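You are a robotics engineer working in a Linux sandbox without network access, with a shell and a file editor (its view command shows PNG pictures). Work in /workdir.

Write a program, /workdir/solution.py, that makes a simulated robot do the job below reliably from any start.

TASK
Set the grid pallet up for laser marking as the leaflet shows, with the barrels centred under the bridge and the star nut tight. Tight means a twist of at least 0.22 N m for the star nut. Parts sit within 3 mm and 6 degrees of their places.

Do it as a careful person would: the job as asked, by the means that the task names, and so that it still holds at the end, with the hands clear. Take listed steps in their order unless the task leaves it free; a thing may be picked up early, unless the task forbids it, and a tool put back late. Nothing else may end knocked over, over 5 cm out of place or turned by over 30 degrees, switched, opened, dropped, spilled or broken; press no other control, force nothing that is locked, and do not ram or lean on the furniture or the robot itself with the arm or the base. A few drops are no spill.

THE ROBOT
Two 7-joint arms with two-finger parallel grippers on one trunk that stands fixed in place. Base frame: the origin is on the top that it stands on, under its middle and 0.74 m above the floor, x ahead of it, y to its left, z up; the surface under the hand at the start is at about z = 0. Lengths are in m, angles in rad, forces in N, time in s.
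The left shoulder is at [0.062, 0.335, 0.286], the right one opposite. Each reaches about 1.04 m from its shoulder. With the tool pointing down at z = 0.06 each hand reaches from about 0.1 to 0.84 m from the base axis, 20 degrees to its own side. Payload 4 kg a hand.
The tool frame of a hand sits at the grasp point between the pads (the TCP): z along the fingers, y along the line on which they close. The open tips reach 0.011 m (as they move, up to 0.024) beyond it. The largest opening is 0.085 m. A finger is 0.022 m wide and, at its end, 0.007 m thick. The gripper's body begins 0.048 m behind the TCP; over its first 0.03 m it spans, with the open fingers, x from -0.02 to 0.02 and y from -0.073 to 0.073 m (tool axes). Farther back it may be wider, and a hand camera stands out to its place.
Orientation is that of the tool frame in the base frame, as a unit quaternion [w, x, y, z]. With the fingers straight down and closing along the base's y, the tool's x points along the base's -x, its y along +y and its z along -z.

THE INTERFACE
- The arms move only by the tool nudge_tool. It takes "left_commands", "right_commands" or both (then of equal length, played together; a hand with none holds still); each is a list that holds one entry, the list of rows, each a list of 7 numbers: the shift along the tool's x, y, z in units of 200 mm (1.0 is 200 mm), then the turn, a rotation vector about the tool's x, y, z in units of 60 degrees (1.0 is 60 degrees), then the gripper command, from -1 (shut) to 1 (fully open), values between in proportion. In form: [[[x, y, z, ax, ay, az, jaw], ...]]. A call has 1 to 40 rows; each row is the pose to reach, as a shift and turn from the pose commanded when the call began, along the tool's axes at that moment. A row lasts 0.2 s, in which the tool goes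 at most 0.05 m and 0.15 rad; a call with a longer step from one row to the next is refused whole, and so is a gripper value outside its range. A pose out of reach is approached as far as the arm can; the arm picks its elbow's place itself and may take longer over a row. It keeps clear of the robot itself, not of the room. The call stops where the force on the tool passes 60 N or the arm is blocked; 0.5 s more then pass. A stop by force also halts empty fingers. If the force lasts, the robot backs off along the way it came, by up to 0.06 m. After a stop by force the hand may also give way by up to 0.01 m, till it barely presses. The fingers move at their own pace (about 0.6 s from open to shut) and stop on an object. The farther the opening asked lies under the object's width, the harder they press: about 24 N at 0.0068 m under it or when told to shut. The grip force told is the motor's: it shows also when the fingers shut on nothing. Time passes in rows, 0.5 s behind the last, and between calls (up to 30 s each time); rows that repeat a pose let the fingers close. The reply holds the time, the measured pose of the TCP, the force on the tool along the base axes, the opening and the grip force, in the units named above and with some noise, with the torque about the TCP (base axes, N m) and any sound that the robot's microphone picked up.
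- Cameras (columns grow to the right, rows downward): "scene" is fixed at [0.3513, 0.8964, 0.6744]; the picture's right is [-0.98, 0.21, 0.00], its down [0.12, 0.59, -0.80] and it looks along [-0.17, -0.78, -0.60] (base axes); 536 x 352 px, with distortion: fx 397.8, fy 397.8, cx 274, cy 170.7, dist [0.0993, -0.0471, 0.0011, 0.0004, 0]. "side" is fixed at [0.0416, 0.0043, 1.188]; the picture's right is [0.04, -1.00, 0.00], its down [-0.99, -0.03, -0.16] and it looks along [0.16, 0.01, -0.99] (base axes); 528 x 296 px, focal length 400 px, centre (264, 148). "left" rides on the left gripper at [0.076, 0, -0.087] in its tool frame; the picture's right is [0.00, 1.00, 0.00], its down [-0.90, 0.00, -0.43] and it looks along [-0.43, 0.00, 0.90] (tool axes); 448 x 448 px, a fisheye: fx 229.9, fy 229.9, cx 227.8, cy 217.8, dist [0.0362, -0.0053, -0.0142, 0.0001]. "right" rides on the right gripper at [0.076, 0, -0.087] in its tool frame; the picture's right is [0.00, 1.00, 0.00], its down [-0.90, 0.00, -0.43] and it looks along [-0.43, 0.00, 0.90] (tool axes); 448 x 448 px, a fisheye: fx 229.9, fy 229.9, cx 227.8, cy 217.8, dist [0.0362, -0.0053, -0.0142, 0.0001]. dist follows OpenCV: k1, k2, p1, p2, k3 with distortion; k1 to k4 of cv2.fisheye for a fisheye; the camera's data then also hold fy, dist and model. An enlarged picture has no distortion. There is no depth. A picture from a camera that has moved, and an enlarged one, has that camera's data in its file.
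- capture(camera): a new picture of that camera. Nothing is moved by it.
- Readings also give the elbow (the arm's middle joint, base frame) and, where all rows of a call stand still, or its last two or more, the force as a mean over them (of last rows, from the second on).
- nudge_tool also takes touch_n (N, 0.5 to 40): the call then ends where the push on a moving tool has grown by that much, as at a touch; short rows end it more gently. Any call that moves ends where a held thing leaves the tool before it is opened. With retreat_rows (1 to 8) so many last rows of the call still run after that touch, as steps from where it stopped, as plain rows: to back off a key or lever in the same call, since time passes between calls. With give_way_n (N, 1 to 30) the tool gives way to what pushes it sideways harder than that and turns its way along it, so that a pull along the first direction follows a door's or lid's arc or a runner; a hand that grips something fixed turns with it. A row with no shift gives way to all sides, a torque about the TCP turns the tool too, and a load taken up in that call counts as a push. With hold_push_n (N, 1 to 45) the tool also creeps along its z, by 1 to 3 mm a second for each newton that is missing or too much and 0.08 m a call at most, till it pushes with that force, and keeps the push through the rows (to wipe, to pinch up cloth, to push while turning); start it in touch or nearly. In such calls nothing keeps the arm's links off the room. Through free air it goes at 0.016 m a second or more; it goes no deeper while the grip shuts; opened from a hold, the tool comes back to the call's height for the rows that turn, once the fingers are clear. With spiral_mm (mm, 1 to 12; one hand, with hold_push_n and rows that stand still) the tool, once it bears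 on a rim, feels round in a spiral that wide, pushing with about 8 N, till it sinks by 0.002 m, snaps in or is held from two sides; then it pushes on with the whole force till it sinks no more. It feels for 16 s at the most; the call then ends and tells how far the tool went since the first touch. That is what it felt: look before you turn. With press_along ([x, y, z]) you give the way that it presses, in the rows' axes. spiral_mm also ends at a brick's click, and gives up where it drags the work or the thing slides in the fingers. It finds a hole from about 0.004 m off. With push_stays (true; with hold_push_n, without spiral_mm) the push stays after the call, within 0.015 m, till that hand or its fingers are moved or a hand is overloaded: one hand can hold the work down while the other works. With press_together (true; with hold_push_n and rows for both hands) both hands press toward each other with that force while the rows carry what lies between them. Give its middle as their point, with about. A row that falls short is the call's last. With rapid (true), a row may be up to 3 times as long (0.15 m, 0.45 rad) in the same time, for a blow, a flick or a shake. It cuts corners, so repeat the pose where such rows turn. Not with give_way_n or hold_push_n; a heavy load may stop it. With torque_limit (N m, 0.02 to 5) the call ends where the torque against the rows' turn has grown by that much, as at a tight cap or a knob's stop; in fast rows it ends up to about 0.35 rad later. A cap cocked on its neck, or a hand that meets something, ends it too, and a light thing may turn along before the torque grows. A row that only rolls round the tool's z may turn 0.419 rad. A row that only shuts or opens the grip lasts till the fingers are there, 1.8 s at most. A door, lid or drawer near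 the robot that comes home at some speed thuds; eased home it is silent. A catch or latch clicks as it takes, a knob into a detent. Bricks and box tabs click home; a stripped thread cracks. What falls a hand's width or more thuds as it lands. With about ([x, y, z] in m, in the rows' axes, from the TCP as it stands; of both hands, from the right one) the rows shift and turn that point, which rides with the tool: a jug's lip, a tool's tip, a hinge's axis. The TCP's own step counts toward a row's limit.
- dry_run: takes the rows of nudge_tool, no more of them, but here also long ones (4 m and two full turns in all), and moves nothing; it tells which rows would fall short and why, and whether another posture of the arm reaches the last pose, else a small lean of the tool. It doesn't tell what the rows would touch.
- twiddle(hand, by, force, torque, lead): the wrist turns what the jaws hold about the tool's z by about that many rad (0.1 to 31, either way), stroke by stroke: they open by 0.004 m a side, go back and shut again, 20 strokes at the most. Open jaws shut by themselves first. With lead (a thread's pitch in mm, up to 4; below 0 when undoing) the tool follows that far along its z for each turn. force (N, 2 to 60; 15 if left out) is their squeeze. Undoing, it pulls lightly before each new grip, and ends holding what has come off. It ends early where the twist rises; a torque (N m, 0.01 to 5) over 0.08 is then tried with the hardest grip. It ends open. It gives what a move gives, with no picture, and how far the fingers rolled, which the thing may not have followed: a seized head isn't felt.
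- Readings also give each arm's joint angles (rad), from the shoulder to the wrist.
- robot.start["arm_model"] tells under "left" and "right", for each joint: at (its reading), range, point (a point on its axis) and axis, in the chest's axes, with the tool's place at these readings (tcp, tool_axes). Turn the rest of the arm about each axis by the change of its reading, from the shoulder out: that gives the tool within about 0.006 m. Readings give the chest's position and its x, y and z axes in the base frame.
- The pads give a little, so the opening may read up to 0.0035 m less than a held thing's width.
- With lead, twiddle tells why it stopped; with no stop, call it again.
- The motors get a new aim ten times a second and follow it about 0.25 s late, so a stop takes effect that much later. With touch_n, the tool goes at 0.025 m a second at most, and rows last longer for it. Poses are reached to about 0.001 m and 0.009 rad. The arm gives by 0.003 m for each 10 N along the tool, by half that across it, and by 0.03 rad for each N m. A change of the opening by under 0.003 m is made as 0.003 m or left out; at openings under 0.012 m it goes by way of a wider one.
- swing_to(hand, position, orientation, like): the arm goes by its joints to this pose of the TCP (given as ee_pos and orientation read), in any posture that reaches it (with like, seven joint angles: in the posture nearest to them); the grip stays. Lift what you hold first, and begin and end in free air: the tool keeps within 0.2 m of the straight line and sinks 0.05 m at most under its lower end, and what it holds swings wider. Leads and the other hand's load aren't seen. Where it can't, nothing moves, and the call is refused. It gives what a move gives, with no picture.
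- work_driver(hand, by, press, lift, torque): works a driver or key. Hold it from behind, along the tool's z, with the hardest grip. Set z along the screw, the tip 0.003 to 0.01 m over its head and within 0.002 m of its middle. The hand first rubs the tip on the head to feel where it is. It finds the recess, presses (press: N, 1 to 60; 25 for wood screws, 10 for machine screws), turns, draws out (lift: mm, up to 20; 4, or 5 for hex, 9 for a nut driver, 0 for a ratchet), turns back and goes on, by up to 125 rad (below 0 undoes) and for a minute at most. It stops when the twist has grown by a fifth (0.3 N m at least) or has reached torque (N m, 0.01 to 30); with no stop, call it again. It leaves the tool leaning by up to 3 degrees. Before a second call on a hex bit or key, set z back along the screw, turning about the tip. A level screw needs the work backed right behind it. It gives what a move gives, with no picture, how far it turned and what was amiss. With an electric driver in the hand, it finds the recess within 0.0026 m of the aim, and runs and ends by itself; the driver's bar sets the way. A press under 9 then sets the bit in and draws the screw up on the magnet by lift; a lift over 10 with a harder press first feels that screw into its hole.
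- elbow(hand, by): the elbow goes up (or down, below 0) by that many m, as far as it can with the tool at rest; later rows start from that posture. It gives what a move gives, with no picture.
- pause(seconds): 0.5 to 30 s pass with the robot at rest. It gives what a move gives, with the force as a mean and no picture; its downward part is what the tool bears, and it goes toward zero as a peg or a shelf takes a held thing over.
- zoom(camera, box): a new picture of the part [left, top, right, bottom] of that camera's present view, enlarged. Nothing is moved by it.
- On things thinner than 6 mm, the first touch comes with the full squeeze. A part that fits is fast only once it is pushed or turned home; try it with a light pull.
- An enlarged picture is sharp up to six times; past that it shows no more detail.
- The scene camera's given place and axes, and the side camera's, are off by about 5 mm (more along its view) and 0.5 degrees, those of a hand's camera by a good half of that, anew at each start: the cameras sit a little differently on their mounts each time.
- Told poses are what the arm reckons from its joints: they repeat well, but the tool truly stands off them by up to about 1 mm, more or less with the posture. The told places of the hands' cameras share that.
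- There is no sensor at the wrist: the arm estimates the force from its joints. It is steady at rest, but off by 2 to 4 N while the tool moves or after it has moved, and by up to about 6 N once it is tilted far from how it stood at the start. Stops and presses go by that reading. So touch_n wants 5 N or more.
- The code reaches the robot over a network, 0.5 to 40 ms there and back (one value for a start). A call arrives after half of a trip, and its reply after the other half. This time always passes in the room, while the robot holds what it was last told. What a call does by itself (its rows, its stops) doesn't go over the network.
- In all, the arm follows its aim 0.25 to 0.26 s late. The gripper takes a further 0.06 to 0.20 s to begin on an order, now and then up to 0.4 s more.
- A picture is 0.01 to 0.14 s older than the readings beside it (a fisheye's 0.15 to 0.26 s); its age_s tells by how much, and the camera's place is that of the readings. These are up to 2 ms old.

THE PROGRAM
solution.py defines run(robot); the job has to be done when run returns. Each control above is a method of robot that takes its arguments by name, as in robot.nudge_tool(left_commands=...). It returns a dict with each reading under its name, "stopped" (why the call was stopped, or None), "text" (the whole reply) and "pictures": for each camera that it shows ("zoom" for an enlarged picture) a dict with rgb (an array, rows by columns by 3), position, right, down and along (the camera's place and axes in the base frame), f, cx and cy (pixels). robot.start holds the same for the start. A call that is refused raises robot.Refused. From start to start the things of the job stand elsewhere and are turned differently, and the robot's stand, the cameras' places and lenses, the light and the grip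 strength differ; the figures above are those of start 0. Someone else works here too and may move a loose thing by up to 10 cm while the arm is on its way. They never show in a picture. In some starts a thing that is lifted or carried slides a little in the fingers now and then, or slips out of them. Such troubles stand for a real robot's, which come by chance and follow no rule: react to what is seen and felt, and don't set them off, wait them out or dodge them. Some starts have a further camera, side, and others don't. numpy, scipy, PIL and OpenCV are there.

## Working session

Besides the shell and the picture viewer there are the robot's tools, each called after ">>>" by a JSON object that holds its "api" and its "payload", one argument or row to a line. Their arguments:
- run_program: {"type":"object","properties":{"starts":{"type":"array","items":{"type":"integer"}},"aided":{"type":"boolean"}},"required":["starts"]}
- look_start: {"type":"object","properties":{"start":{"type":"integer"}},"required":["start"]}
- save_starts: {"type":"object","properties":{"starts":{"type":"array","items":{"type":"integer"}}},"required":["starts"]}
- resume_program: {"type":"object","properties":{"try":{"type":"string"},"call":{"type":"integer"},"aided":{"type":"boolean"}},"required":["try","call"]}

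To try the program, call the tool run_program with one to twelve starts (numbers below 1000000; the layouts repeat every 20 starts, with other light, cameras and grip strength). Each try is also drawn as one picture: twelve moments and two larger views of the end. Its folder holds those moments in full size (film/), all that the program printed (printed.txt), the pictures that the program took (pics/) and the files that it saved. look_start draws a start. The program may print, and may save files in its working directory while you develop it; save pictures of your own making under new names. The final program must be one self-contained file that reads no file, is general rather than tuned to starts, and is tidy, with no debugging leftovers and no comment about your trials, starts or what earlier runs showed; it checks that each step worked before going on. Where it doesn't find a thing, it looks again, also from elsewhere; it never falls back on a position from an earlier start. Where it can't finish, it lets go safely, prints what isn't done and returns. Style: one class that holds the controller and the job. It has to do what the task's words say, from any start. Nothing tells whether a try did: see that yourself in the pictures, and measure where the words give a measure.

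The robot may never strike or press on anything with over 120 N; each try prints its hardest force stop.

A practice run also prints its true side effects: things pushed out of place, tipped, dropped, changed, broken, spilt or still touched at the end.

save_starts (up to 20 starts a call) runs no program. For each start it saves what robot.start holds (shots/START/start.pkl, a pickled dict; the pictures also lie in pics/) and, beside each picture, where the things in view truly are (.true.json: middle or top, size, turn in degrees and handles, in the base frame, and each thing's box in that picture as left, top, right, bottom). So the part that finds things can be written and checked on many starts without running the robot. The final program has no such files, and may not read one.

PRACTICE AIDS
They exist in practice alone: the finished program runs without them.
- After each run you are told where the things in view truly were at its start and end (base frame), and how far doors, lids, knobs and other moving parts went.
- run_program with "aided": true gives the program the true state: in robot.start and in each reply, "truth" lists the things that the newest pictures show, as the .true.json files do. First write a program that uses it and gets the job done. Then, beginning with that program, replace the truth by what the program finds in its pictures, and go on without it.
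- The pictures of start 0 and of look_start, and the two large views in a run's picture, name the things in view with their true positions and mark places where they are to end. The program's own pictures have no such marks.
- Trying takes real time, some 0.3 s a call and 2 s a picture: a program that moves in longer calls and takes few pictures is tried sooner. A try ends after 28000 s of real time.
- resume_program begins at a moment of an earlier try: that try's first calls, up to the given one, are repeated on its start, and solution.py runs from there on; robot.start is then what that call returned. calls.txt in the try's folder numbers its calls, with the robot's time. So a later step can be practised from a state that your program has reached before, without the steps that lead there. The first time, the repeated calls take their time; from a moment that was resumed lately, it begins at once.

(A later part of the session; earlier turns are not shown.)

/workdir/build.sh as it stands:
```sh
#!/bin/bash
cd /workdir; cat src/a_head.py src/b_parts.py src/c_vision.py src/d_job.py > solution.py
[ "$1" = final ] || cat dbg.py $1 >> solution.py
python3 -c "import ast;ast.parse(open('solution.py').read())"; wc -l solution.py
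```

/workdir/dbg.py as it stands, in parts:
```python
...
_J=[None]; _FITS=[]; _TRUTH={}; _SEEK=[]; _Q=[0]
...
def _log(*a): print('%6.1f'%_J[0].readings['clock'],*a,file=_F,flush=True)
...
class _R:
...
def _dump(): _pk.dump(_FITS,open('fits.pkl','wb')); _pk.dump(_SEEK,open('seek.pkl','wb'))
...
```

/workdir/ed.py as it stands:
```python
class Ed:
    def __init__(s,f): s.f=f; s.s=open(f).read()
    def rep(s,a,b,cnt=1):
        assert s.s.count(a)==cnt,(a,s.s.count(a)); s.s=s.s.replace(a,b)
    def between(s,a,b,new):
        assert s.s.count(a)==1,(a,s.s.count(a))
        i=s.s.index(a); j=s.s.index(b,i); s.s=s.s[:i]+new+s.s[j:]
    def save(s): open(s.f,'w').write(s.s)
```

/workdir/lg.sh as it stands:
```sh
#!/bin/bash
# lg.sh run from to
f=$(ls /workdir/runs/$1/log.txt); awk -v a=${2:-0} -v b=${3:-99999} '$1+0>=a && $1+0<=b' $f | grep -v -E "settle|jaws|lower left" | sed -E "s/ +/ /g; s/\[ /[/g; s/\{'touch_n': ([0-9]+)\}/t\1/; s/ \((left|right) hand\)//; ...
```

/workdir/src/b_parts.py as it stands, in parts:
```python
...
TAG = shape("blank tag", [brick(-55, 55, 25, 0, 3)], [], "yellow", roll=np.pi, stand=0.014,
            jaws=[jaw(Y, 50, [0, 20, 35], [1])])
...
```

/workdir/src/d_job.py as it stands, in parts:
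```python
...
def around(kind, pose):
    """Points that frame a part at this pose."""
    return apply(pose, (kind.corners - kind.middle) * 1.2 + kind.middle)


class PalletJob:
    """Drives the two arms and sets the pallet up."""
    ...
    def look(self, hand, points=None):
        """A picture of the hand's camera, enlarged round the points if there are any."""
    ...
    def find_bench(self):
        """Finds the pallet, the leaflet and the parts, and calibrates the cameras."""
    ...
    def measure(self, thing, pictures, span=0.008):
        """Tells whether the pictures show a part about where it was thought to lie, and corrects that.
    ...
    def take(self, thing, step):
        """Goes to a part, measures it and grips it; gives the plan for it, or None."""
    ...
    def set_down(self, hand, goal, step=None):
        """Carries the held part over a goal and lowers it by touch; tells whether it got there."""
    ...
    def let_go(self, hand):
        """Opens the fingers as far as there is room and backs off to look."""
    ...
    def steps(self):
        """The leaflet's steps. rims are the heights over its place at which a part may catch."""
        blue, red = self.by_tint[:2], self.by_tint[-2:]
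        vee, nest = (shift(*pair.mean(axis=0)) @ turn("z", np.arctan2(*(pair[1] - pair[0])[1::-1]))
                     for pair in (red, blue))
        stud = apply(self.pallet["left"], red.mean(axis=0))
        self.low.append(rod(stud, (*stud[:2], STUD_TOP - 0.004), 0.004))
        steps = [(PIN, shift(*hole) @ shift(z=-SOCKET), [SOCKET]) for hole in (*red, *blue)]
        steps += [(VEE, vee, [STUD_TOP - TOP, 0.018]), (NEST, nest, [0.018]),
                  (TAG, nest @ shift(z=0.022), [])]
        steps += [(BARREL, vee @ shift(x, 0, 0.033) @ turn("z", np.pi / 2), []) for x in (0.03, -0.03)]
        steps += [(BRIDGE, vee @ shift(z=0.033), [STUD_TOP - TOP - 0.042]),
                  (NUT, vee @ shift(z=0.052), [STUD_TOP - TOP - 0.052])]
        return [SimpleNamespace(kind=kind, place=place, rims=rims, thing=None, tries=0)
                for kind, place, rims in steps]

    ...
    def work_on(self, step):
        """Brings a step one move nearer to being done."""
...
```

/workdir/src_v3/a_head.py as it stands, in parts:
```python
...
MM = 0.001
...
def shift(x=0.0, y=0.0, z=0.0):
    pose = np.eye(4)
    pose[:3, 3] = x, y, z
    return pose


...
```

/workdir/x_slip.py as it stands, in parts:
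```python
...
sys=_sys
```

```bash
cd /workdir; for f in runs/0{18,19,20,21,22,23,24}*/log.txt; do python3 - $f <<'E'
import sys,re
L=open(sys.argv[1]).read().split('\n')
for i,l in enumerate(L):
    if 'PUT blank tag' in l:
        j=i
        while j>0 and 'lower left' not in L[j]: j-=1
        k=j
        while k>0 and 'nk tag' not in L[k]: k-=1
        print(sys.argv[1][5:-8],L[j].split()[-1],re.sub(' +',' ',L[k])[7:150],'||',re.sub(' +',' ',L[i-1]).split('step')[-1].split(']',1)[-1])
E
done
```

```text
018_start46 8.3 fit#45 nk tag share 0.91 step [ 0.4 -0.6 1.8 -0.1 2.1 -0.9] [309.2 70.2 70.3] yaw -89.6 tilt 0.0| true [309. 71. 68.] yaw -90.0 tilt 0 ||  [310.5 70.5 45.3] yaw -90.0 tilt 0.0| true [310. 71. 44.] yaw -90.0 tilt 0
018_start47 8.4 fit#42 nk tag share 0.92 step [-0. 0.2 0.8 -0.1 -5.6 5.2] [310.3 19.9 69.4] yaw -89.6 tilt 0.4| true [311. 20. 68.] yaw -89.0 tilt 0 ||  [308.9 20.4 44.4] yaw -89.9 tilt 0.0| true [310. 20. 44.] yaw -90.0 tilt 0
018_start50 8.5 fit#45 nk tag share 0.93 step [ 0.4 -1.5 -1.9 -0. 0.8 2.4] [307. 119.8 66.6] yaw -89.5 tilt 0.4| true [308. 120. 65.] yaw -89.0 tilt 0 ||  [309.8 119.7 44.9] yaw -90.0 tilt 0.0| true [310. 120. 44.] yaw -90.0 tilt 0
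021_start120 7.5 fit#48 nk tag share 0.92 step [-0.3 0.1 -0.4 -0.1 -3.9 -5.3] [310.4 20.1 66.8] yaw -89.9 tilt 0.6| true [310. 19. 67.] yaw -90.0 tilt 0 ||  [310.3 20.1 43.6] yaw -89.1 tilt 0.0| true [310. 19. 44.] yaw -89.0 tilt 0
021_start129 8.1 fit#87 nk tag share 0.94 step [-0. -0.3 -0.3 -0.1 -2.7 -1.7] [308.8 19.3 68.6] yaw 89.7 tilt 0.2| true [308. 20. 69.] yaw 90.0 tilt 0 ||  [310.3 20. 43.4] yaw 89.7 tilt 0.0| true [310. 21. 44.] yaw 90.0 tilt 0
021_start131 8.4 fit#73 nk tag share 0.95 step [-0.1 0.4 -0.3 0.1 -2.2 -1.7] [ 309.8 -179.4 67.6] yaw 90.3 tilt 0.2| true [ 310. -180. 68.] yaw 90.0 tilt 0 ||  [ 309.5 -179.3 43.3] yaw 90.2 tilt 0.0| true [ 310. -180. 44.] yaw 90.0 tilt 0
021_start132 8.4 fit#88 nk tag share 0.89 step [-0.5 -0.3 -0.8 -0. -6.3 -2.5] [310.5 -79.4 67.9] yaw -90.6 tilt 0.5| true [310. -80. 68.] yaw -90.0 tilt 0 ||  [310.9 -80.2 43.7] yaw -90.6 tilt 0.0| true [311. -81. 44.] yaw -90.0 tilt 0
024_start122 7.7 fit#84 nk tag share 0.92 step [ 0.2 -0. -0.4 0.1 -4. 0.1] [259.6 -30.8 68.4] yaw -90.1 tilt 0.5| true [260. -32. 68.] yaw -90.0 tilt 0 ||  [259.7 -30. 43.6] yaw -90.0 tilt 0.0| true [260. -31. 44.] yaw -90.0 tilt 0
024_start123 8.3 fit#57 nk tag share 0.93 step [-0.2 -0.1 -0.4 -0.1 -5. 1.8] [261. 69.3 67.6] yaw -89.8 tilt 0.4| true [261. 69. 68.] yaw -90.0 tilt 0 ||  [259.8 69.7 43.6] yaw -89.8 tilt 0.0| true [260. 69. 44.] yaw -90.0 tilt 0
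024_start124 9.8 fit#73 nk tag share 0.94 step [-0. -0.3 0.2 -0.1 -0.9 -1.7] [310.1 -80.2 69.1] yaw 89.7 tilt 0.2| true [309. -79. 69.] yaw 90.0 tilt 0 ||  [309.8 -80.1 43.9] yaw 90.2 tilt 0.0| true [309. -79. 46.] yaw 90.0 tilt 2
024_start126 7.6 fit#87 nk tag share 0.91 step [-0.4 -0.5 -0.6 0.1 -6. 0.6] [308.2 70.6 67.8] yaw -89.8 tilt 0.5| true [309. 70. 67.] yaw -90.0 tilt 0 ||  [310.2 70.4 43.8] yaw -90.0 tilt 0.0| true [310. 70. 44.] yaw -90.0 tilt 0
```

```bash
cd /workdir; cat x_tag.py; grep -n "" runs/024_start124/calls.txt | sed -n '1,3p'; grep -E " 7[45][0-9]\.[0-9]" runs/024_start124/calls.txt | head -30; ./lg.sh 024_start124 745 763; awk '$1+0>=745 && $1+0<=763' runs/024_start124/log.txt | grep -E "settle|lower"
```

```text
def run(robot):
    j=PalletJob(_R(robot)); _J[0]=j
    try:
        j.find_bench(); steps=j.steps(); tag=[t for t in j.things if t.kind is TAG][0]
        plan=j.take(tag,steps[6]); hand=plan.hand; j.lay_aside(hand); j.let_go(hand)
        mid=middle_of(tag); yaw=heading(plan.pick)
        for opening,dz,off in itertools.product((.07,.057),(0.8,-0.5,-2),(0,2)):
            j.opening[hand]=.08; pose=tag.pose@hand_pose((0,off*MM,0),0); 
            if abs(step_between(j.tool(hand),pose)[5])>1.6: pose=pose@turn('z',np.pi)
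            j.travel(hand,hover(shift(z=.02)@pose)); j.measure(tag,[j.look(hand,around(TAG,tag.pose))],.016)
            pose=hand_pose((*apply(tag.pose,(0,off*MM,0))[:2],tip_reach(.05)+dz*MM),heading(tag.pose))
            if abs(step_between(j.tool(hand),pose)[5])>1.6: pose=pose@turn('z',np.pi)
            j.opening[hand]=opening; j.settle(hand,shift(z=.015)@pose); left=j.lower(hand,pose[2,3],.003,8); j.set_jaws(hand,0); w=j.readings[hand+'_width']; F=j.readings[hand+'_wrist_force'][2]; z=j.tool(hand)[2,3]
            j.slide(hand,shift(z=.02)@pose,.008); j.slide(hand,shift(z=.02)@pose@shift(.05),.024); j.slide(hand,shift(z=.02)@pose,.024); w2=j.readings[hand+'_width']
            _log('TRY open %d dz %.1f off %d -> left %.1f z %.1f w %.1f F %.1f after %.1f'%(opening*1e3,dz,off,left*1e3,(z-tip_reach(.05))*1e3,w*1e3,F,w2*1e3))
            j.slide(hand,shift(z=.001)@pose,.005); j.set_jaws(hand,.062); j.slide(hand,shift(z=.03)@pose)
    except Exception:
        import traceback; traceback.print_exc(file=_sys.stdout)
    _dump()
1:1 7.9 s swing_to
2:2 16.3 s swing_to
3:3 17.4 s nudge_tool
422 740.9 s nudge_tool
423 741.9 s pause
424 741.9 s zoom
425 743.1 s nudge_tool
426 749.9 s nudge_tool
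427 750.9 s pause
428 750.9 s zoom
429 752.0 s pause
430 752.0 s zoom
431 753.3 s nudge_tool
432 754.1 s nudge_tool
433 754.8 s nudge_tool
434 755.5 s nudge_tool
435 756.2 s nudge_tool
436 758.3 s nudge_tool
437 759.4 s nudge_tool
 749.9 TRAVEL right True [0. 0.3 0.3 -2.8 -2. -3.9] elbow z 0.55 off 0.27
 750.9 fit#73 nk tag share 0.94 step [-0. -0.3 0.2 -0.1 -0.9 -1.7] [310.1 -80.2 69.1] yaw 89.7 tilt 0.2| true [309. -79. 69.] yaw 90.0 tilt 0
 752.0 fit#74 pallet share 0.98 step [0.8 -0.4 0.3 -0.1 -0.1 -0.8] 
 756.2 nudge t6 -> row 8: TOUCH [309.2 -79.5 65.3] F [0.6, 0.5, 0.8] w 49.9 
 762.9 fit#75 nk tag share 0.75 step [-1.2 0.4 0.1 0.4 0. 3.1] [309.8 -80.1 43.9] yaw 90.2 tilt 0.0| true [309. -79. 46.] yaw 90.0 tilt 2
 762.9 PUT blank tag tries 3
 762.9 plan sensor barrel FINAL cost 3.8 right lean -0.12>-0.12 w 18 open 38 grip [28.1 0. 21.1] q7 2.7 0.7 cpu 0.9
 756.2    settle [-0.1  0.2 -0.5 -1.3 -4.4  2.2]
 758.3    lower left 9.8
```

```bash
cd /workdir; cp -r src src_v4; python3 - <<'E'
from ed import Ed
e=Ed('src/d_job.py')
e.rep("(TAG, nest @ shift(z=0.022), [])]","(TAG, nest @ shift(z=0.022), [0.005, 0.002])]")
e.save()
E
cat > x_tag2.py <<'E'

def run(robot):
    j=PalletJob(_R(robot)); _J[0]=j
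    try:
        j.find_bench(); steps=j.steps()
        for st in (steps[2],steps[3],steps[5]):
            while not st.thing: st.tries+=1; j.work_on(st)
        st=steps[6]; tag=[t for t in j.things if t.kind is TAG][0]
        mg=PalletJob.measure_goal; off=[0,0]
        PalletJob.measure_goal=lambda s,h,g: mg(s,h,g)@shift(off[0]*MM,off[1]*MM)
        for o in ((0,0),(1.6,0),(-1.6,0),(0,1.6),(0,-1.6),(2.4,0),(-2.4,0),(0,2.4),(0,-2.4),(1.2,1.2),(-1.2,-1.2),(0,0)):
            off[:]=o; _log('OFFSET',o); st.tries=10
            tag=[t for t in j.things if t.kind is TAG][0]
            plan=j.take(tag,st)
            if plan is None: continue
            ok=j.set_down(plan.hand,plan.goal,plan.step); j.let_go(plan.hand); j.measure(tag,[j.look(plan.hand,around(TAG,tag.pose))],.004)
            _log('RESULT',o,ok,[(t['name'],t['centre'],t['yaw'],t['tilt']) for t in _TRUTH['t'] if t['name'] in('blank tag','plate nest')])
    except Exception:
        import traceback; traceback.print_exc(file=_sys.stdout)
    _dump()
E
./build.sh x_tag2.py
```

```text
1532 solution.py
```

>>> {"api": "run_program", "payload": {
  "starts": [124,122],
  "aided": true
}}

```text
start 124: the program ran to its end; ended at 725 s after 488 calls; force stops 0; side effects: none; picture: runs/025_start124/film.png
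truly, at the start (base frame, m): locating pin middle [0.273, 0.055, 0.015], turned -17.0 degrees; locating pin middle [0.421, 0.149, 0.015], turned 48.0 degrees; locating pin middle [0.421, 0.111, 0.015], turned -90.0 degrees; locating pin middle [0.202, 0.06, 0.015], turned 31.0 degrees; sensor barrel middle [0.29, -0.447, 0.018], turned -90.0 degrees; sensor barrel middle [0.29, -0.499, 0.018], turned -90.0 degrees; plate nest middle [0.371, 0.287, 0.013], turned -167.0 degrees; vee block middle [0.068, 0.188, 0.014], turned 15.0 degrees; blank tag middle [0.286, -0.359, 0.016], turned -89.0 degrees; clamp bridge middle [0.488, -0.356, 0.01], turned 19.0 degrees; star nut middle [0.077, -0.133, 0.013], turned -111.0 degrees; leaflet middle [0.563, -0.011, 0.133], turned -89.0 degrees
truly, at the end (base frame, m): locating pin middle [0.31, -0.12, 0.023], turned 35.0 degrees; locating pin middle [0.421, 0.149, 0.015], turned 48.0 degrees; locating pin middle [0.421, 0.111, 0.015], turned -90.0 degrees; locating pin middle [0.31, -0.04, 0.023], turned -11.0 degrees; sensor barrel middle [0.29, -0.447, 0.018], turned -90.0 degrees; sensor barrel middle [0.29, -0.499, 0.018], turned -90.0 degrees; plate nest middle [0.309, -0.08, 0.033], turned -90.0 degrees; vee block middle [0.068, 0.188, 0.014], turned 15.0 degrees; blank tag middle [0.309, -0.08, 0.044], turned -90.0 degrees; clamp bridge middle [0.488, -0.356, 0.01], turned 19.0 degrees; star nut middle [0.077, -0.133, 0.013], turned -111.0 degrees; leaflet middle [0.563, -0.011, 0.133], turned -89.0 degrees

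start 122: the program ran to its end; ended at 736 s after 484 calls; force stops 0; side effects: none; picture: runs/025_start122/film.png
truly, at the start (base frame, m): locating pin middle [0.259, 0.314, 0.015], turned 152.0 degrees; locating pin middle [0.158, 0.28, 0.015], turned -84.0 degrees; locating pin middle [0.1, 0.041, 0.015], turned 85.0 degrees; locating pin middle [0.423, 0.021, 0.015], turned -77.0 degrees; sensor barrel middle [0.24, -0.397, 0.018], turned -90.0 degrees; sensor barrel middle [0.24, -0.449, 0.018], turned -90.0 degrees; plate nest middle [0.354, 0.176, 0.013], turned -64.0 degrees; vee block middle [0.485, 0.318, 0.014], turned -168.0 degrees; blank tag middle [0.235, -0.313, 0.016], turned -91.0 degrees; clamp bridge middle [0.354, -0.513, 0.01], turned -48.0 degrees; star nut middle [0.257, -0.567, 0.013], turned 76.0 degrees; leaflet middle [0.562, -0.078, 0.133], turned -92.0 degrees
truly, at the end (base frame, m): locating pin middle [0.158, 0.28, 0.015], turned -84.0 degrees; locating pin middle [0.26, -0.07, 0.023], turned 11.0 degrees; sensor barrel middle [0.24, -0.397, 0.018], turned -90.0 degrees; sensor barrel middle [0.24, -0.449, 0.018], turned -90.0 degrees; plate nest middle [0.259, -0.031, 0.033], turned -90.0 degrees; vee block middle [0.485, 0.318, 0.014], turned -168.0 degrees; blank tag middle [0.259, -0.031, 0.044], turned -90.0 degrees; clamp bridge middle [0.354, -0.513, 0.01], turned -48.0 degrees; star nut middle [0.257, -0.567, 0.013], turned 76.0 degrees; leaflet middle [0.562, -0.078, 0.133], turned -92.0 degrees
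```

```bash
cd /workdir; for r in 025_start124 025_start122; do awk '/OFFSET/{f=1} f' runs/$r/log.txt | grep -E "OFFSET|RESULT|lower left|nudge_tool|LOST|SLIP|DETOUR" | sed -E 's/ +/ /g' | awk '/OFFSET/{printf "\n"; skip=1; next} /lower left/{ if(skip){skip=0; next}; printf "%s ", $4; next} {printf "%s ", $0}' | cut -c1-420; done
```

```text
8.1  248.9 RESULT (0, 0) True [('plate nest', [0.311, -0.08, 0.033], -90.0, 0), ('blank tag', [0.31, -0.08, 0.044], -90.0, 0)] 
12.4  272.6 nudge_tool [311.8 -87.4 59.4] F [-0.4, 1.2, 5.7] w 49.9 [('he first touch', [0.0004, -0.005, -0.0003])] 9.2 9.1  300.2 nudge_tool [309.4 -80.6 56.1] F [-0.5, -0.1, -0.9] w 49.9 stopped in row 2 (left hand): it sank and bears again, or is held from two [('he first touch', [-0.002, 0.0014, -0.0027])] 6.3  318.2 RESULT (1.6, 0) True [('plate nest', [0.309, -0.081, 0.033], -90.0, 0), ('blank tag', [0.309, -0.
7.7  345.4 RESULT (-1.6, 0) True [('plate nest', [0.31, -0.079, 0.033], -90.0, 0), ('blank tag', [0.31, -0.079, 0.044], -90.0, 0)] 
13.1  366.9 nudge_tool [308.8 -79.6 57.2] F [1.2, 1.2, 0.0] w 49.9 stopped in row 2 (left hand): it sank and bears again, or is held from two [('he first touch', [-0.003, 0.0006, -0.0041])] 8.5  383.8 RESULT (0, 1.6) True [('plate nest', [0.309, -0.081, 0.033], -90.0, 0), ('blank tag', [0.309, -0.081, 0.044], -90.0, 0)] 
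8.0  406.3 RESULT (0, -1.6) True [('plate nest', [0.309, -0.081, 0.033], -90.0, 0), ('blank tag', [0.309, -0.081, 0.044], -90.0, 0)] 
11.9  426.6 nudge_tool [309.5 -85.8 59.7] F [-3.1, 2.1, 5.1] w 49.9 [('he first touch', [-0.002, -0.0017, -0.0027])] 9.3 11.7  457.4 nudge_tool [311.5 -88.8 59.3] F [-1.6, 3.2, 6.7] w 49.9 [('he first touch', [0.0004, -0.0041, -0.0005])] 9.2 10.8  483.5 nudge_tool [311.8 -89.2 58.3] F [2.9, 3.4, 5.4] w 49.9 [('he first touch', [0.0005, -0.0042, -0.0003])] 9.3  508.0 RESULT (2.4, 0) False [('plate nest', [0.311, -0.08
10.5  528.8 nudge_tool [311.1 -79.6 53.4] F [-5.8, 3.1, 7.4] w 49.9 [('he first touch', [-0.0001, -0.0012, -0.0031])] 5.6  551.5 RESULT (-2.4, 0) True [('plate nest', [0.31, -0.08, 0.033], -91.0, 0), ('blank tag', [0.311, -0.08, 0.044], -91.0, 0)] 
11.7  572.0 nudge_tool [312. -78.8 56.4] F [-1.1, 1.2, 1.1] w 49.9 stopped in row 2 (left hand): it sank and bears again, or is held from two [('he first touch', [-0.0018, 0.0023, -0.0051])] 6.6  590.5 RESULT (0, 2.4) True [('plate nest', [0.311, -0.079, 0.033], -90.0, 0), ('blank tag', [0.311, -0.079, 0.044], -90.0, 0)] 
 605.3 RESULT (0, -2.4) False [('plate nest', [0.311, -0.079, 0.033], -90.0, 0), ('blank tag', [0.311, -0.079, 0.044], -90.0, 0)] 
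11.5  624.1 nudge_tool [312. -80.4 56.3] F [-0.8, 1.2, -1.4] w 49.9 stopped in row 2 (left hand): it sank and bears again, or is held from two [('he first touch', [0.0002, 0.0016, -0.0048])] 6.3  644.7 RESULT (1.2, 1.2) True [('plate nest', [0.311, -0.081, 0.033], -90.0, 0), ('blank tag', [0.311, -0.08, 0.044], -90.0, 0)] 
12.9  663.6 nudge_tool [311.7 -80.7 57.2] F [-0.4, 0.3, -3.1] w 49.9 stopped in row 2 (left hand): it sank and bears again, or is held from two [('he first touch', [0.002, -0.0018, -0.0051])] 7.7  680.5 RESULT (-1.2, -1.2) True [('plate nest', [0.311, -0.081, 0.033], -90.0, 0), ('blank tag', [0.311, -0.081, 0.044], -90.0, 0)] 
10.5  701.8 nudge_tool [308.9 -79.3 57.1] F [9.5, -0.2, 3.2] w 49.9 [('he first touch', [-0.0014, 0.0012, -0.0008])] 6.1  724.9 RESULT (0, 0) True [('plate nest', [0.309, -0.08, 0.033], -90.0, 0), ('blank tag', [0.309, -0.08, 0.044], -90.0, 0)] 

8.0  237.4 RESULT (0, 0) True [('plate nest', [0.26, -0.031, 0.033], -90.0, 0), ('blank tag', [0.26, -0.031, 0.044], -90.0, 0)] 
10.7  254.2 nudge_tool [260.9 -28.1 58.4] F [-3.2, -0.9, -0.2] w 49.9 stopped in row 2 (left hand): it sank and bears again, or is held from two [('he first touch', [0.0006, 0.0029, -0.0028])] 7.6  267.8 RESULT (1.6, 0) True [('plate nest', [0.261, -0.029, 0.033], -90.0, 0), ('blank tag', [0.261, -0.029, 0.044], -90.0, 0)] 
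7.4  294.1 RESULT (-1.6, 0) True [('plate nest', [0.26, -0.029, 0.033], -90.0, 0), ('blank tag', [0.26, -0.029, 0.044], -90.0, 0)] 
12.3  312.9 nudge_tool [260.1 -27.6 57. ] F [-4.2, -2.4, 8.2] w 49.9 [('he first touch', [-0.0017, 0.0021, -0.0048])] 7.4  336.0 RESULT (0, 1.6) True [('plate nest', [0.261, -0.029, 0.033], -90.0, 0), ('blank tag', [0.261, -0.029, 0.044], -90.0, 0)] 
11.6  353.4 nudge_tool [258.4 -27.6 58.1] F [-1.5, -3.1, 0.2] w 49.9 stopped in row 2 (left hand): it sank and bears again, or is held from two [('he first touch', [-0.0011, 0.0029, -0.002])] 7.7  369.5 RESULT (0, -1.6) True [('plate nest', [0.259, -0.029, 0.033], -90.0, 0), ('blank tag', [0.259, -0.029, 0.044], -90.0, 0)] 
11.7  394.0 nudge_tool [258.2 -33. 59.5] F [-1.5, -2.5, 7.7] w 49.9 [('he first touch', [-0.0019, 0.0, -0.0021])] 9.4 12.4  423.9 nudge_tool [260.7 -36.5 59. ] F [0.1, 3.4, 9.8] w 49.9 [('he first touch', [0.0009, -0.0041, -0.0021])] 9.5 10.9  450.0 nudge_tool [259.9 -31.4 56.2] F [-0.9, -1.7, 0.4] w 49.9 stopped in row 2 (left hand): it sank and bears again, or is held from two [('he first touch', [0.0002, 0.0014, -
11.9  486.7 nudge_tool [259.1 -28.1 58.2] F [-0.1, -3.6, -1.9] w 49.9 stopped in row 2 (left hand): it sank and bears again, or is held from two [('he first touch', [-0.0014, 0.0003, -0.004])] 7.7  502.9 RESULT (-2.4, 0) True [('plate nest', [0.259, -0.029, 0.033], -90.0, 0), ('blank tag', [0.259, -0.029, 0.044], -90.0, 0)] 
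12.5  522.3 nudge_tool [257.6 -33.1 60.2] F [-1.5, -1.5, 1.2] w 49.9 stopped in row 2 (left hand): it sank and bears again, or is held from two [('he first touch', [-0.0051, -0.0022, -0.0022])] 9.5 11.6  542.2 nudge_tool [260.4 -31.5 57.1] F [-1.7, 1.8, 0.3] w 49.9 stopped in row 2 (left hand): it sank and bears again, or is held from two [('he first touch', [-0.0021, -0.0002, -0.0051])] 6.5  564.9 RESULT (0, 2.4) Tr
12.0  588.6 nudge_tool [260.6 -30.7 58. ] F [-2.2, 3.0, 1.3] w 49.9 stopped in row 2 (left hand): it sank and bears again, or is held from two [('he first touch', [0.0034, -0.0005, -0.0045])] 7.1  610.5 RESULT (0, -2.4) True [('plate nest', [0.261, -0.031, 0.033], -90.0, 0), ('blank tag', [0.261, -0.031, 0.044], -90.0, 0)] 
10.7  630.0 nudge_tool [259.5 -30.8 58. ] F [-2.4, 1.3, 8.9] w 49.9 [('he first touch', [-0.0009, 0.0006, -0.0003])] 7.1  652.8 RESULT (1.2, 1.2) True [('plate nest', [0.26, -0.03, 0.033], -90.0, 0), ('blank tag', [0.26, -0.03, 0.044], -90.0, 0)] 
10.5  671.6 nudge_tool [258.6 -30.1 57.3] F [-1.0, 1.5, 8.4] w 49.9 [('he first touch', [0.0001, -0.0014, -0.0003])] 7.2  694.6 RESULT (-1.2, -1.2) True [('plate nest', [0.259, -0.031, 0.033], -90.0, 0), ('blank tag', [0.259, -0.031, 0.044], -90.0, 0)] 
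10.1  713.6 nudge_tool [259.1 -30.7 57.7] F [2.4, 1.6, 5.7] w 49.9 [('he first touch', [-0.0012, -0.0006, -0.0003])] 7.0  736.1 RESULT (0, 0) True [('plate nest', [0.259, -0.031, 0.033], -90.0, 0), ('blank tag', [0.259, -0.031, 0.044], -90.0, 0)] 
```

```bash
cd /workdir; python3 sm.py 024; ./lg.sh 024_start123 715 760 | grep -v "pallet share" | grep -v "TRAVEL.*True"; echo ...; ./lg.sh 024_start123 1120 1500 200| grep -v "pallet share" | grep -v "TRAVEL.*True" | head -50
```

```text
024_start122 put 11 elb 0.43 t 1360.5 INJECT:pin@129 SLIP:pin@129 LOST:pin@130 loc.04 loc.70 INJECT:pin@253 SLIP:pin@253 LOST:pin@270 loc.55 DET@297 INJECT:pin@395 SLIP:pin@395 LOST:pin@397 loc.65 DET@445 INJECT:pin@526 SLIP:pin@526 LOST:pin@551 loc.29 loc.70 INJECT:blo@652 SLIP:blo@652 LOST:blo@654 loc.51 DET@683 INJECT:tag@822 SLIP:tag@822 LOST:tag@823 loc.90 DET@852 INJECT:bri@1008 SLIP:bri@1008 LOST:bri@1009 loc.00 loc.64 
024_start123 put 11 elb 0.4 t 1855.1 INJECT:pin@133 SLIP:pin@133 LOST:pin@159 loc.37 loc.30 loc.48 DET@227 INJECT:bar@582 SLIP:bar@582 LOST:bar@597 loc.40 loc.29 loc.71 DET@703 STOP@726 LOST:bar@730 loc.09 loc.20 loc.19 loc.62 DET@836 INJECT:bri@969 SLIP:bri@969 LOST:bri@970 loc.00 loc.14 loc.21 loc.11 loc.23 loc.24 loc.52 DET@1220 LOST:bri@1253 loc.24 loc.24 loc.85 DET@1355 INJECT:nut@1439 SLIP:nut@1439 LOST:nut@1440 loc.81 DET@1500 
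024_start124 put 11 elb 0.36 t 1444.8 INJECT:pin@132 SLIP:pin@132 LOST:pin@134 loc.36 loc.19 loc.25 loc.62 SPIRAL@320 INJECT:pin@348 SLIP:pin@348 LOST:pin@373 loc.23 loc.24 loc.64 INJECT:blo@514 SLIP:blo@514 LOST:blo@516 loc.52 DET@565 INJECT:tag@689 SLIP:tag@689 LOST:tag@691 loc.82 INJECT:bar@788 SLIP:bar@788 LOST:bar@789 loc.53 INJECT:bar@901 SLIP:bar@901 LOST:bar@902 loc.65 INJECT:bri@1014 SLIP:bri@1014 LOST:bri@1015 loc.20 loc.31 loc.24 loc.79 DET@1135 SPIRAL@1231 
024_start126 put 11 elb 0.33 t 1367.2 STOP@155 TRAVEL:False@158 SLIP:pin@158 LOST:pin@183 loc.45 loc.17 loc.21 loc.06 loc.38 DET@319 STOP@423 TRAVEL:False@426 SLIP:pin@426 LOST:pin@442 loc.25 loc.18 loc.59 INJECT:blo@619 SLIP:blo@619 LOST:blo@635 loc.71 DET@662 INJECT:bri@950 SLIP:bri@950 LOST:bri@951 loc.77 DET@1018 
 717.3 fit#82 barrel share 0.66 step [0.9 -0. -0. 0. 0.1 6.3] [337.2 -2.3 54.7] yaw 173.7 tilt 17.2| true [337. -2. 54.] yaw -94.0 tilt 107
 717.3 plan sensor barrel DETOUR [120. -91.] cost 5.2 left lean -0.00>0.07 w 70 open 85 grip [0. -7.7 10.4] q7 -2.3 0.1 cpu 4.0
 722.8 nudge t8 -> [338. 4.6 65.5] F [-0.8, 0.5, 0.6] w 85.1 
 726.1 nudge {} -> row 2: the held thing left the tool [325.5 5. 67.1] F [-5.1, 1.6, 0.9] w 36.9 
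 730.9 LOST sensor barrel at [337.2 -2.3 54.7]
 744.3 SEEK#2 sensor barrel truth [([318, -1, 50], -91.0, 132), ([342, -21, 53], -90.0, 90)]
 759.2 locate#83 barrel at [343.2 161.7 44. ] share 0.09 [336.5 166.2 6.7] yaw -63.9 tilt 3.1| true [318. -1. 50.] yaw -91.0 tilt 132
...
1125.8 fit#115 nk tag share 0.94 step [-0. -0.7 -0.3 6.1 -2.5 0.1] [259.6 68.7 43.5] yaw -90.2 tilt 0.7| true [260. 69. 44.] yaw -91.0 tilt 0
1125.8 fit#116 nk tag share 0.94 step [-0.3 -0.4 -0. -0.3 -0.1 1.2] [259.3 69.1 43.8] yaw -90.1 tilt 0.7| true [260. 69. 44.] yaw -91.0 tilt 0
1125.8 fit#117 nk tag share 0.95 step [0.1 0.4 -0.3 -2.5 2.3 -2.1] [259.7 69.8 43.6] yaw -90.3 tilt 0.7| true [260. 69. 44.] yaw -91.0 tilt 0
1125.8 fit#118 nk tag x3 share 0.94 step [-0.1 -0.2 -0.2 2.4 0.6 -0.6] [259.6 69.5 43.8] yaw -90.2 tilt 0.7| true [260. 69. 44.] yaw -91.0 tilt 0
1125.8 fit#119 barrel share 0.70 step [0.5 -0.2 0. -0.1 -0.5 -0.8] [341.7 -20.9 53.3] yaw 0.0 tilt 0.2| true [341. -21. 53.] yaw -90.0 tilt 90
1125.8 fit#120 barrel share 0.72 step [-0. -0.1 -0.1 -0.4 0.6 0.2] [341.2 -20.8 53.2] yaw 0.1 tilt 0.2| true [341. -21. 53.] yaw -90.0 tilt 90
1125.8 fit#121 barrel share 0.77 step [-0.1 0.3 -0. -0. 0.1 0.1] [341.1 -20.4 53.3] yaw 0.1 tilt 0.2| true [341. -21. 53.] yaw -90.0 tilt 90
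1125.8 fit#122 barrel x3 share 0.73 step [0.1 -0.1 0. -0.9 -0.1 3.6] [341.3 -20.7 53.3] yaw 0.1 tilt 0.2| true [341. -21. 53.] yaw -90.0 tilt 90
1125.8 fit#123 barrel share 0.77 step [0.4 -0.2 0. -0.1 1.2 1.6] [340.4 39.1 53.4] yaw 180.0 tilt 0.2| true [340. 39. 53.] yaw -90.0 tilt 90
1125.8 fit#124 barrel share 0.73 step [-0. -0.1 -0. 0.1 0.6 0.5] [339.9 39.2 53.3] yaw 179.9 tilt 0.2| true [340. 39. 53.] yaw -90.0 tilt 90
1125.8 fit#125 barrel share 0.77 step [-0.1 0.3 0. -0.1 -1.5 2.4] [339.9 39.6 53.4] yaw -180.0 tilt 0.2| true [340. 39. 53.] yaw -90.0 tilt 90
1125.8 fit#126 barrel x3 share 0.76 step [0.1 -0.1 -0.1 1.4 1.3 -0.3] [340. 39.3 53.4] yaw 179.9 tilt 0.2| true [340. 39. 53.] yaw -90.0 tilt 90
1164.7 SEEK#4 clamp bridge truth [([360, -96, 20], 27.0, 13)]
1188.5 locate#127 bridge at [311. -325. 47.] share 0.24 [268. -322.2 16.6] yaw -179.9 tilt 53.9| true [360. -96. 20.] yaw 27.0 tilt 13
1220.3 locate#128 bridge at [363. -97. 9.5] share 0.52 [358.9 -93.5 26. ] yaw 27.5 tilt 121.0| true [360. -96. 20.] yaw 27.0 tilt 13
1220.3 sought br[358 -93 25]T2t nu[399 -182 12]
1220.3 plan clamp bridge DETOUR [123.6 -119.8] cost 7.7 left lean -0.40>0.90 w 10 open 30 grip [12.7 19.7 14. ] q7 2.1 -0.4 cpu 0.4
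1244.7 fit#129 bridge share 0.42 step [-2.6 -0.2 -0. 0.1 -0.1 0.4] [356.2 -93.6 26. ] yaw 27.6 tilt 121.0| true [360. -96. 20.] yaw 27.0 tilt 13
1244.7 plan clamp bridge DETOUR [123.6 -119.8] cost 7.2 left lean -0.40>0.90 w 10 open 30 grip [12.7 19.7 14. ] q7 2.1 -0.4 cpu 0.3
1246.7 nudge t8 -> [364.1 -93.1 48.8] F [0.3, -1.0, 1.9] w 29.6 
1253.0 LOST clamp bridge at [356.2 -93.6 26. ]
1278.7 SEEK#5 clamp bridge truth [([359, -97, 20], 35.0, 13)]
1302.4 locate#130 bridge at [256.2 -259.6 9.5] share 0.24 [251.2 -236.5 9.2] yaw -91.0 tilt 3.4| true [359. -97. 20.] yaw 35.0 tilt 13
1324.1 locate#131 bridge at [228.2 -223.6 9.5] share 0.24 [244.9 -215.9 15.7] yaw 87.3 tilt 5.6| true [359. -97. 20.] yaw 35.0 tilt 13
1355.6 locate#132 bridge at [356.2 -93.6 26. ] share 0.85 [359.5 -96.9 19.7] yaw -145.2 tilt 13.5| true [359. -97. 20.] yaw 35.0 tilt 13
1355.6 sought br[359 -96 19]T0t nu[399 -182 12]
1355.6 plan clamp bridge DETOUR [380. -311.] cost 2.7 right lean -0.00>0.23 w 20 open 32 grip [10.4 0. 32.3] q7 0.1 0.0 cpu 0.8
1370.8 fit#133 bridge share 0.85 step [0.1 -0.4 -0. -0.1 0.2 1.3] [359.6 -97.2 19.7] yaw -145.1 tilt 13.4| true [359. -97. 20.] yaw 35.0 tilt 13
1370.8 plan clamp bridge DETOUR [380. -311.] cost 2.4 right lean -0.00>0.23 w 20 open 32 grip [10.4 0. 32.3] q7 0.1 0.0 cpu 0.7
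1373.1 nudge t8 -> [347.1 -106.3 39.6] F [0.3, 0.1, -0.2] w 31.9 
1378.2 fit#134 bridge share 0.69 step [-0.1 -0.3 -0. 0. -0. -1.9] [359.7 -97.5 19.7] yaw -145.2 tilt 13.5| true [359. -97. 20.] yaw 35.0 tilt 13
1383.7 fit#135 bridge share 0.75 step [-0.3 -0.1 -0.5 -0. 18.3 -0.7] [380.2 -311. 33.9] yaw -179.6 tilt 1.0| true [380. -310. 34.] yaw 0.0 tilt 0
1384.8 nudge t6 -> row 9: TOUCH [369.7 -310.8 32.7] F [-0.9, -0.8, -0.4] w 19.9 
1391.7 fit#136 bridge share 0.84 step [0.4 -0.1 -0.1 -0. -0.9 -2.9] [380.4 -311.1 9.4] yaw 179.8 tilt 0.0| true [380. -310. 10.] yaw 0.0 tilt 0
1391.7 plan clamp bridge FINAL cost 0.8 right lean -0.00>0.00 w 20 open 40 grip [-0. -0. 30.8] q7 0.1 -0.7 cpu 0.0
1394.9 fit#137 bridge share 0.83 step [0.4 -0.4 -0. -0.1 -0.5 0.4] [380.7 -311.5 9.3] yaw 179.9 tilt 0.1| true [380. -310. 10.] yaw 0.0 tilt 0
1394.9 plan clamp bridge FINAL cost 0.8 right lean -0.00>0.00 w 20 open 40 grip [-0. 0. 30.8] q7 0.1 -0.7 cpu 0.0
1396.9 nudge t8 -> [380.1 -311.4 31.2] F [-0.2, 0.1, 0.3] w 40.5 
1401.1 fit#138 bridge share 0.73 step [0.1 -1.4 -0.1 -0. -0.5 -1.4] [380.8 -313. 9.3] yaw 179.8 tilt 0.1| true [380. -312. 10.] yaw 0.0 tilt 0
1407.8 fit#139 bridge share 0.85 step [-0.7 -0.2 -1.3 -0. 8.1 -0.4] [339.8 8.8 105.7] yaw -89.4 tilt 0.1| true [339. 9. 107.] yaw 90.0 tilt 0
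1414.0 nudge t6 -> row 18: TOUCH [340.9 9.9 83.8] F [-0.5, 0.2, 0.9] w 19.9 
1422.6 fit#141 bridge share 0.90 step [-0.1 -0.2 -0.2 0.7 -0. -1.3] [341.2 9.6 62.5] yaw -90.0 tilt 0.0| true [340. 10. 62.] yaw 90.0 tilt 0
1422.6 PUT clamp bridge tries 6
1422.6 plan star nut FINAL cost 0.3 right lean -0.00>-0.00 w 34 open 54 grip [0. -0. 31.8] q7 -1.3 -0.7 cpu 0.0
1426.4 fit#142 ar nut share 0.89 step [-0.8 -1.8 -0.1 0.1 0.1 -48.1] [398.2 -184.8 12.4] yaw -22.8 tilt 0.0| true [397. -184. 13.] yaw -143.0 tilt 0
1426.4 plan star nut FINAL cost 0.2 right lean -0.00>0.00 w 34 open 54 grip [-0. 0. 31.8] q7 -1.3 -0.7 cpu 0.0
1428.2 nudge t8 -> [398.5 -184.5 32.1] F [-0.1, -0.6, -0.4] w 54.3 
1432.9 fit#143 ar nut share 0.56 step [0.4 -0.6 -0.1 0.1 -1.1 1.3] [398.8 -184.3 12.3] yaw -22.7 tilt 0.1| true [398. -184. 13.] yaw -143.0 tilt 0
1439.7 INJECT star nut row 12 of 13
1439.7 TRAVEL right False [0.2 0.7 0.4 -1.3 -2.8 6.6] elbow z 0.49 off 0.31
```

```bash
cd /workdir; grep -h -E "twiddle|seat z" runs/024*/log.txt | sed -E 's/ +/ /g' | cut -c1-220; awk 'length>110' src/*.py | wc -l; awk 'length>105' src/*.py | wc -l;  awk 'length>100' src/*.py | wc -l; python3 -m pyflakes --version; python3 -m pycodestyle --version
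```

```text
1163.8 seat z 104.4
1163.8 twiddle [339.8 -90.5 108.1] F [0.8, -0.2, -0.9] w 51.2 [('fingers rolled', 16.232)]
1231.0 twiddle [339.9 -90.3 106. ] F [1.1, 0.7, 1.4] w 51.2 [('fingers rolled', 12.566)]
1290.8 twiddle [339.9 -90.2 105.1] F [-0.4, -0.7, 1.9] w 51.5 the twist at the wrist rose to the torque asked for [('fingers rolled', 10.105)]
1653.9 seat z 102.6
1653.9 twiddle [339.9 9.6 108.7] F [-1.7, 0.1, -1.2] w 51.1 [('fingers rolled', 16.755)]
1719.6 twiddle [340.1 9.7 107.4] F [1.4, 0.6, -0.2] w 51.1 [('fingers rolled', 12.392)]
1779.0 twiddle [339.9 10.6 105.2] F [0.2, -0.8, -2.5] w 51.1 the twist at the wrist rose to the torque asked for [('fingers rolled', 10.105)]
1249.9 seat z 105.3
1249.9 twiddle [ 390.7 -140.2 107.5] F [0.3, 0.2, -1.4] w 51.2 [('fingers rolled', 15.359)]
1314.3 twiddle [ 391. -140.1 106. ] F [0.1, 1.8, -0.7] w 51.2 [('fingers rolled', 12.392)]
1374.6 twiddle [ 390.7 -139.7 102.4] F [0.3, 0.4, 0.3] w 51.2 the twist at the wrist rose to the torque asked for [('fingers rolled', 11.449)]
1172.9 seat z 104.3
1172.9 twiddle [389.9 10.1 107.8] F [-0.2, 1.3, 0.9] w 51.5 [('fingers rolled', 16.93)]
1239.4 twiddle [390.2 10. 104.7] F [-0.2, 0.3, 1.4] w 51.1 [('fingers rolled', 12.566)]
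1299.4 twiddle [390.3 9.6 103.6] F [-0.3, -0.3, 1.2] w 51.5 the twist at the wrist rose to the torque asked for [('fingers rolled', 9.652)]
6
24
72
python3.13: No module named pyflakes
python3.13: No module named pycodestyle
```

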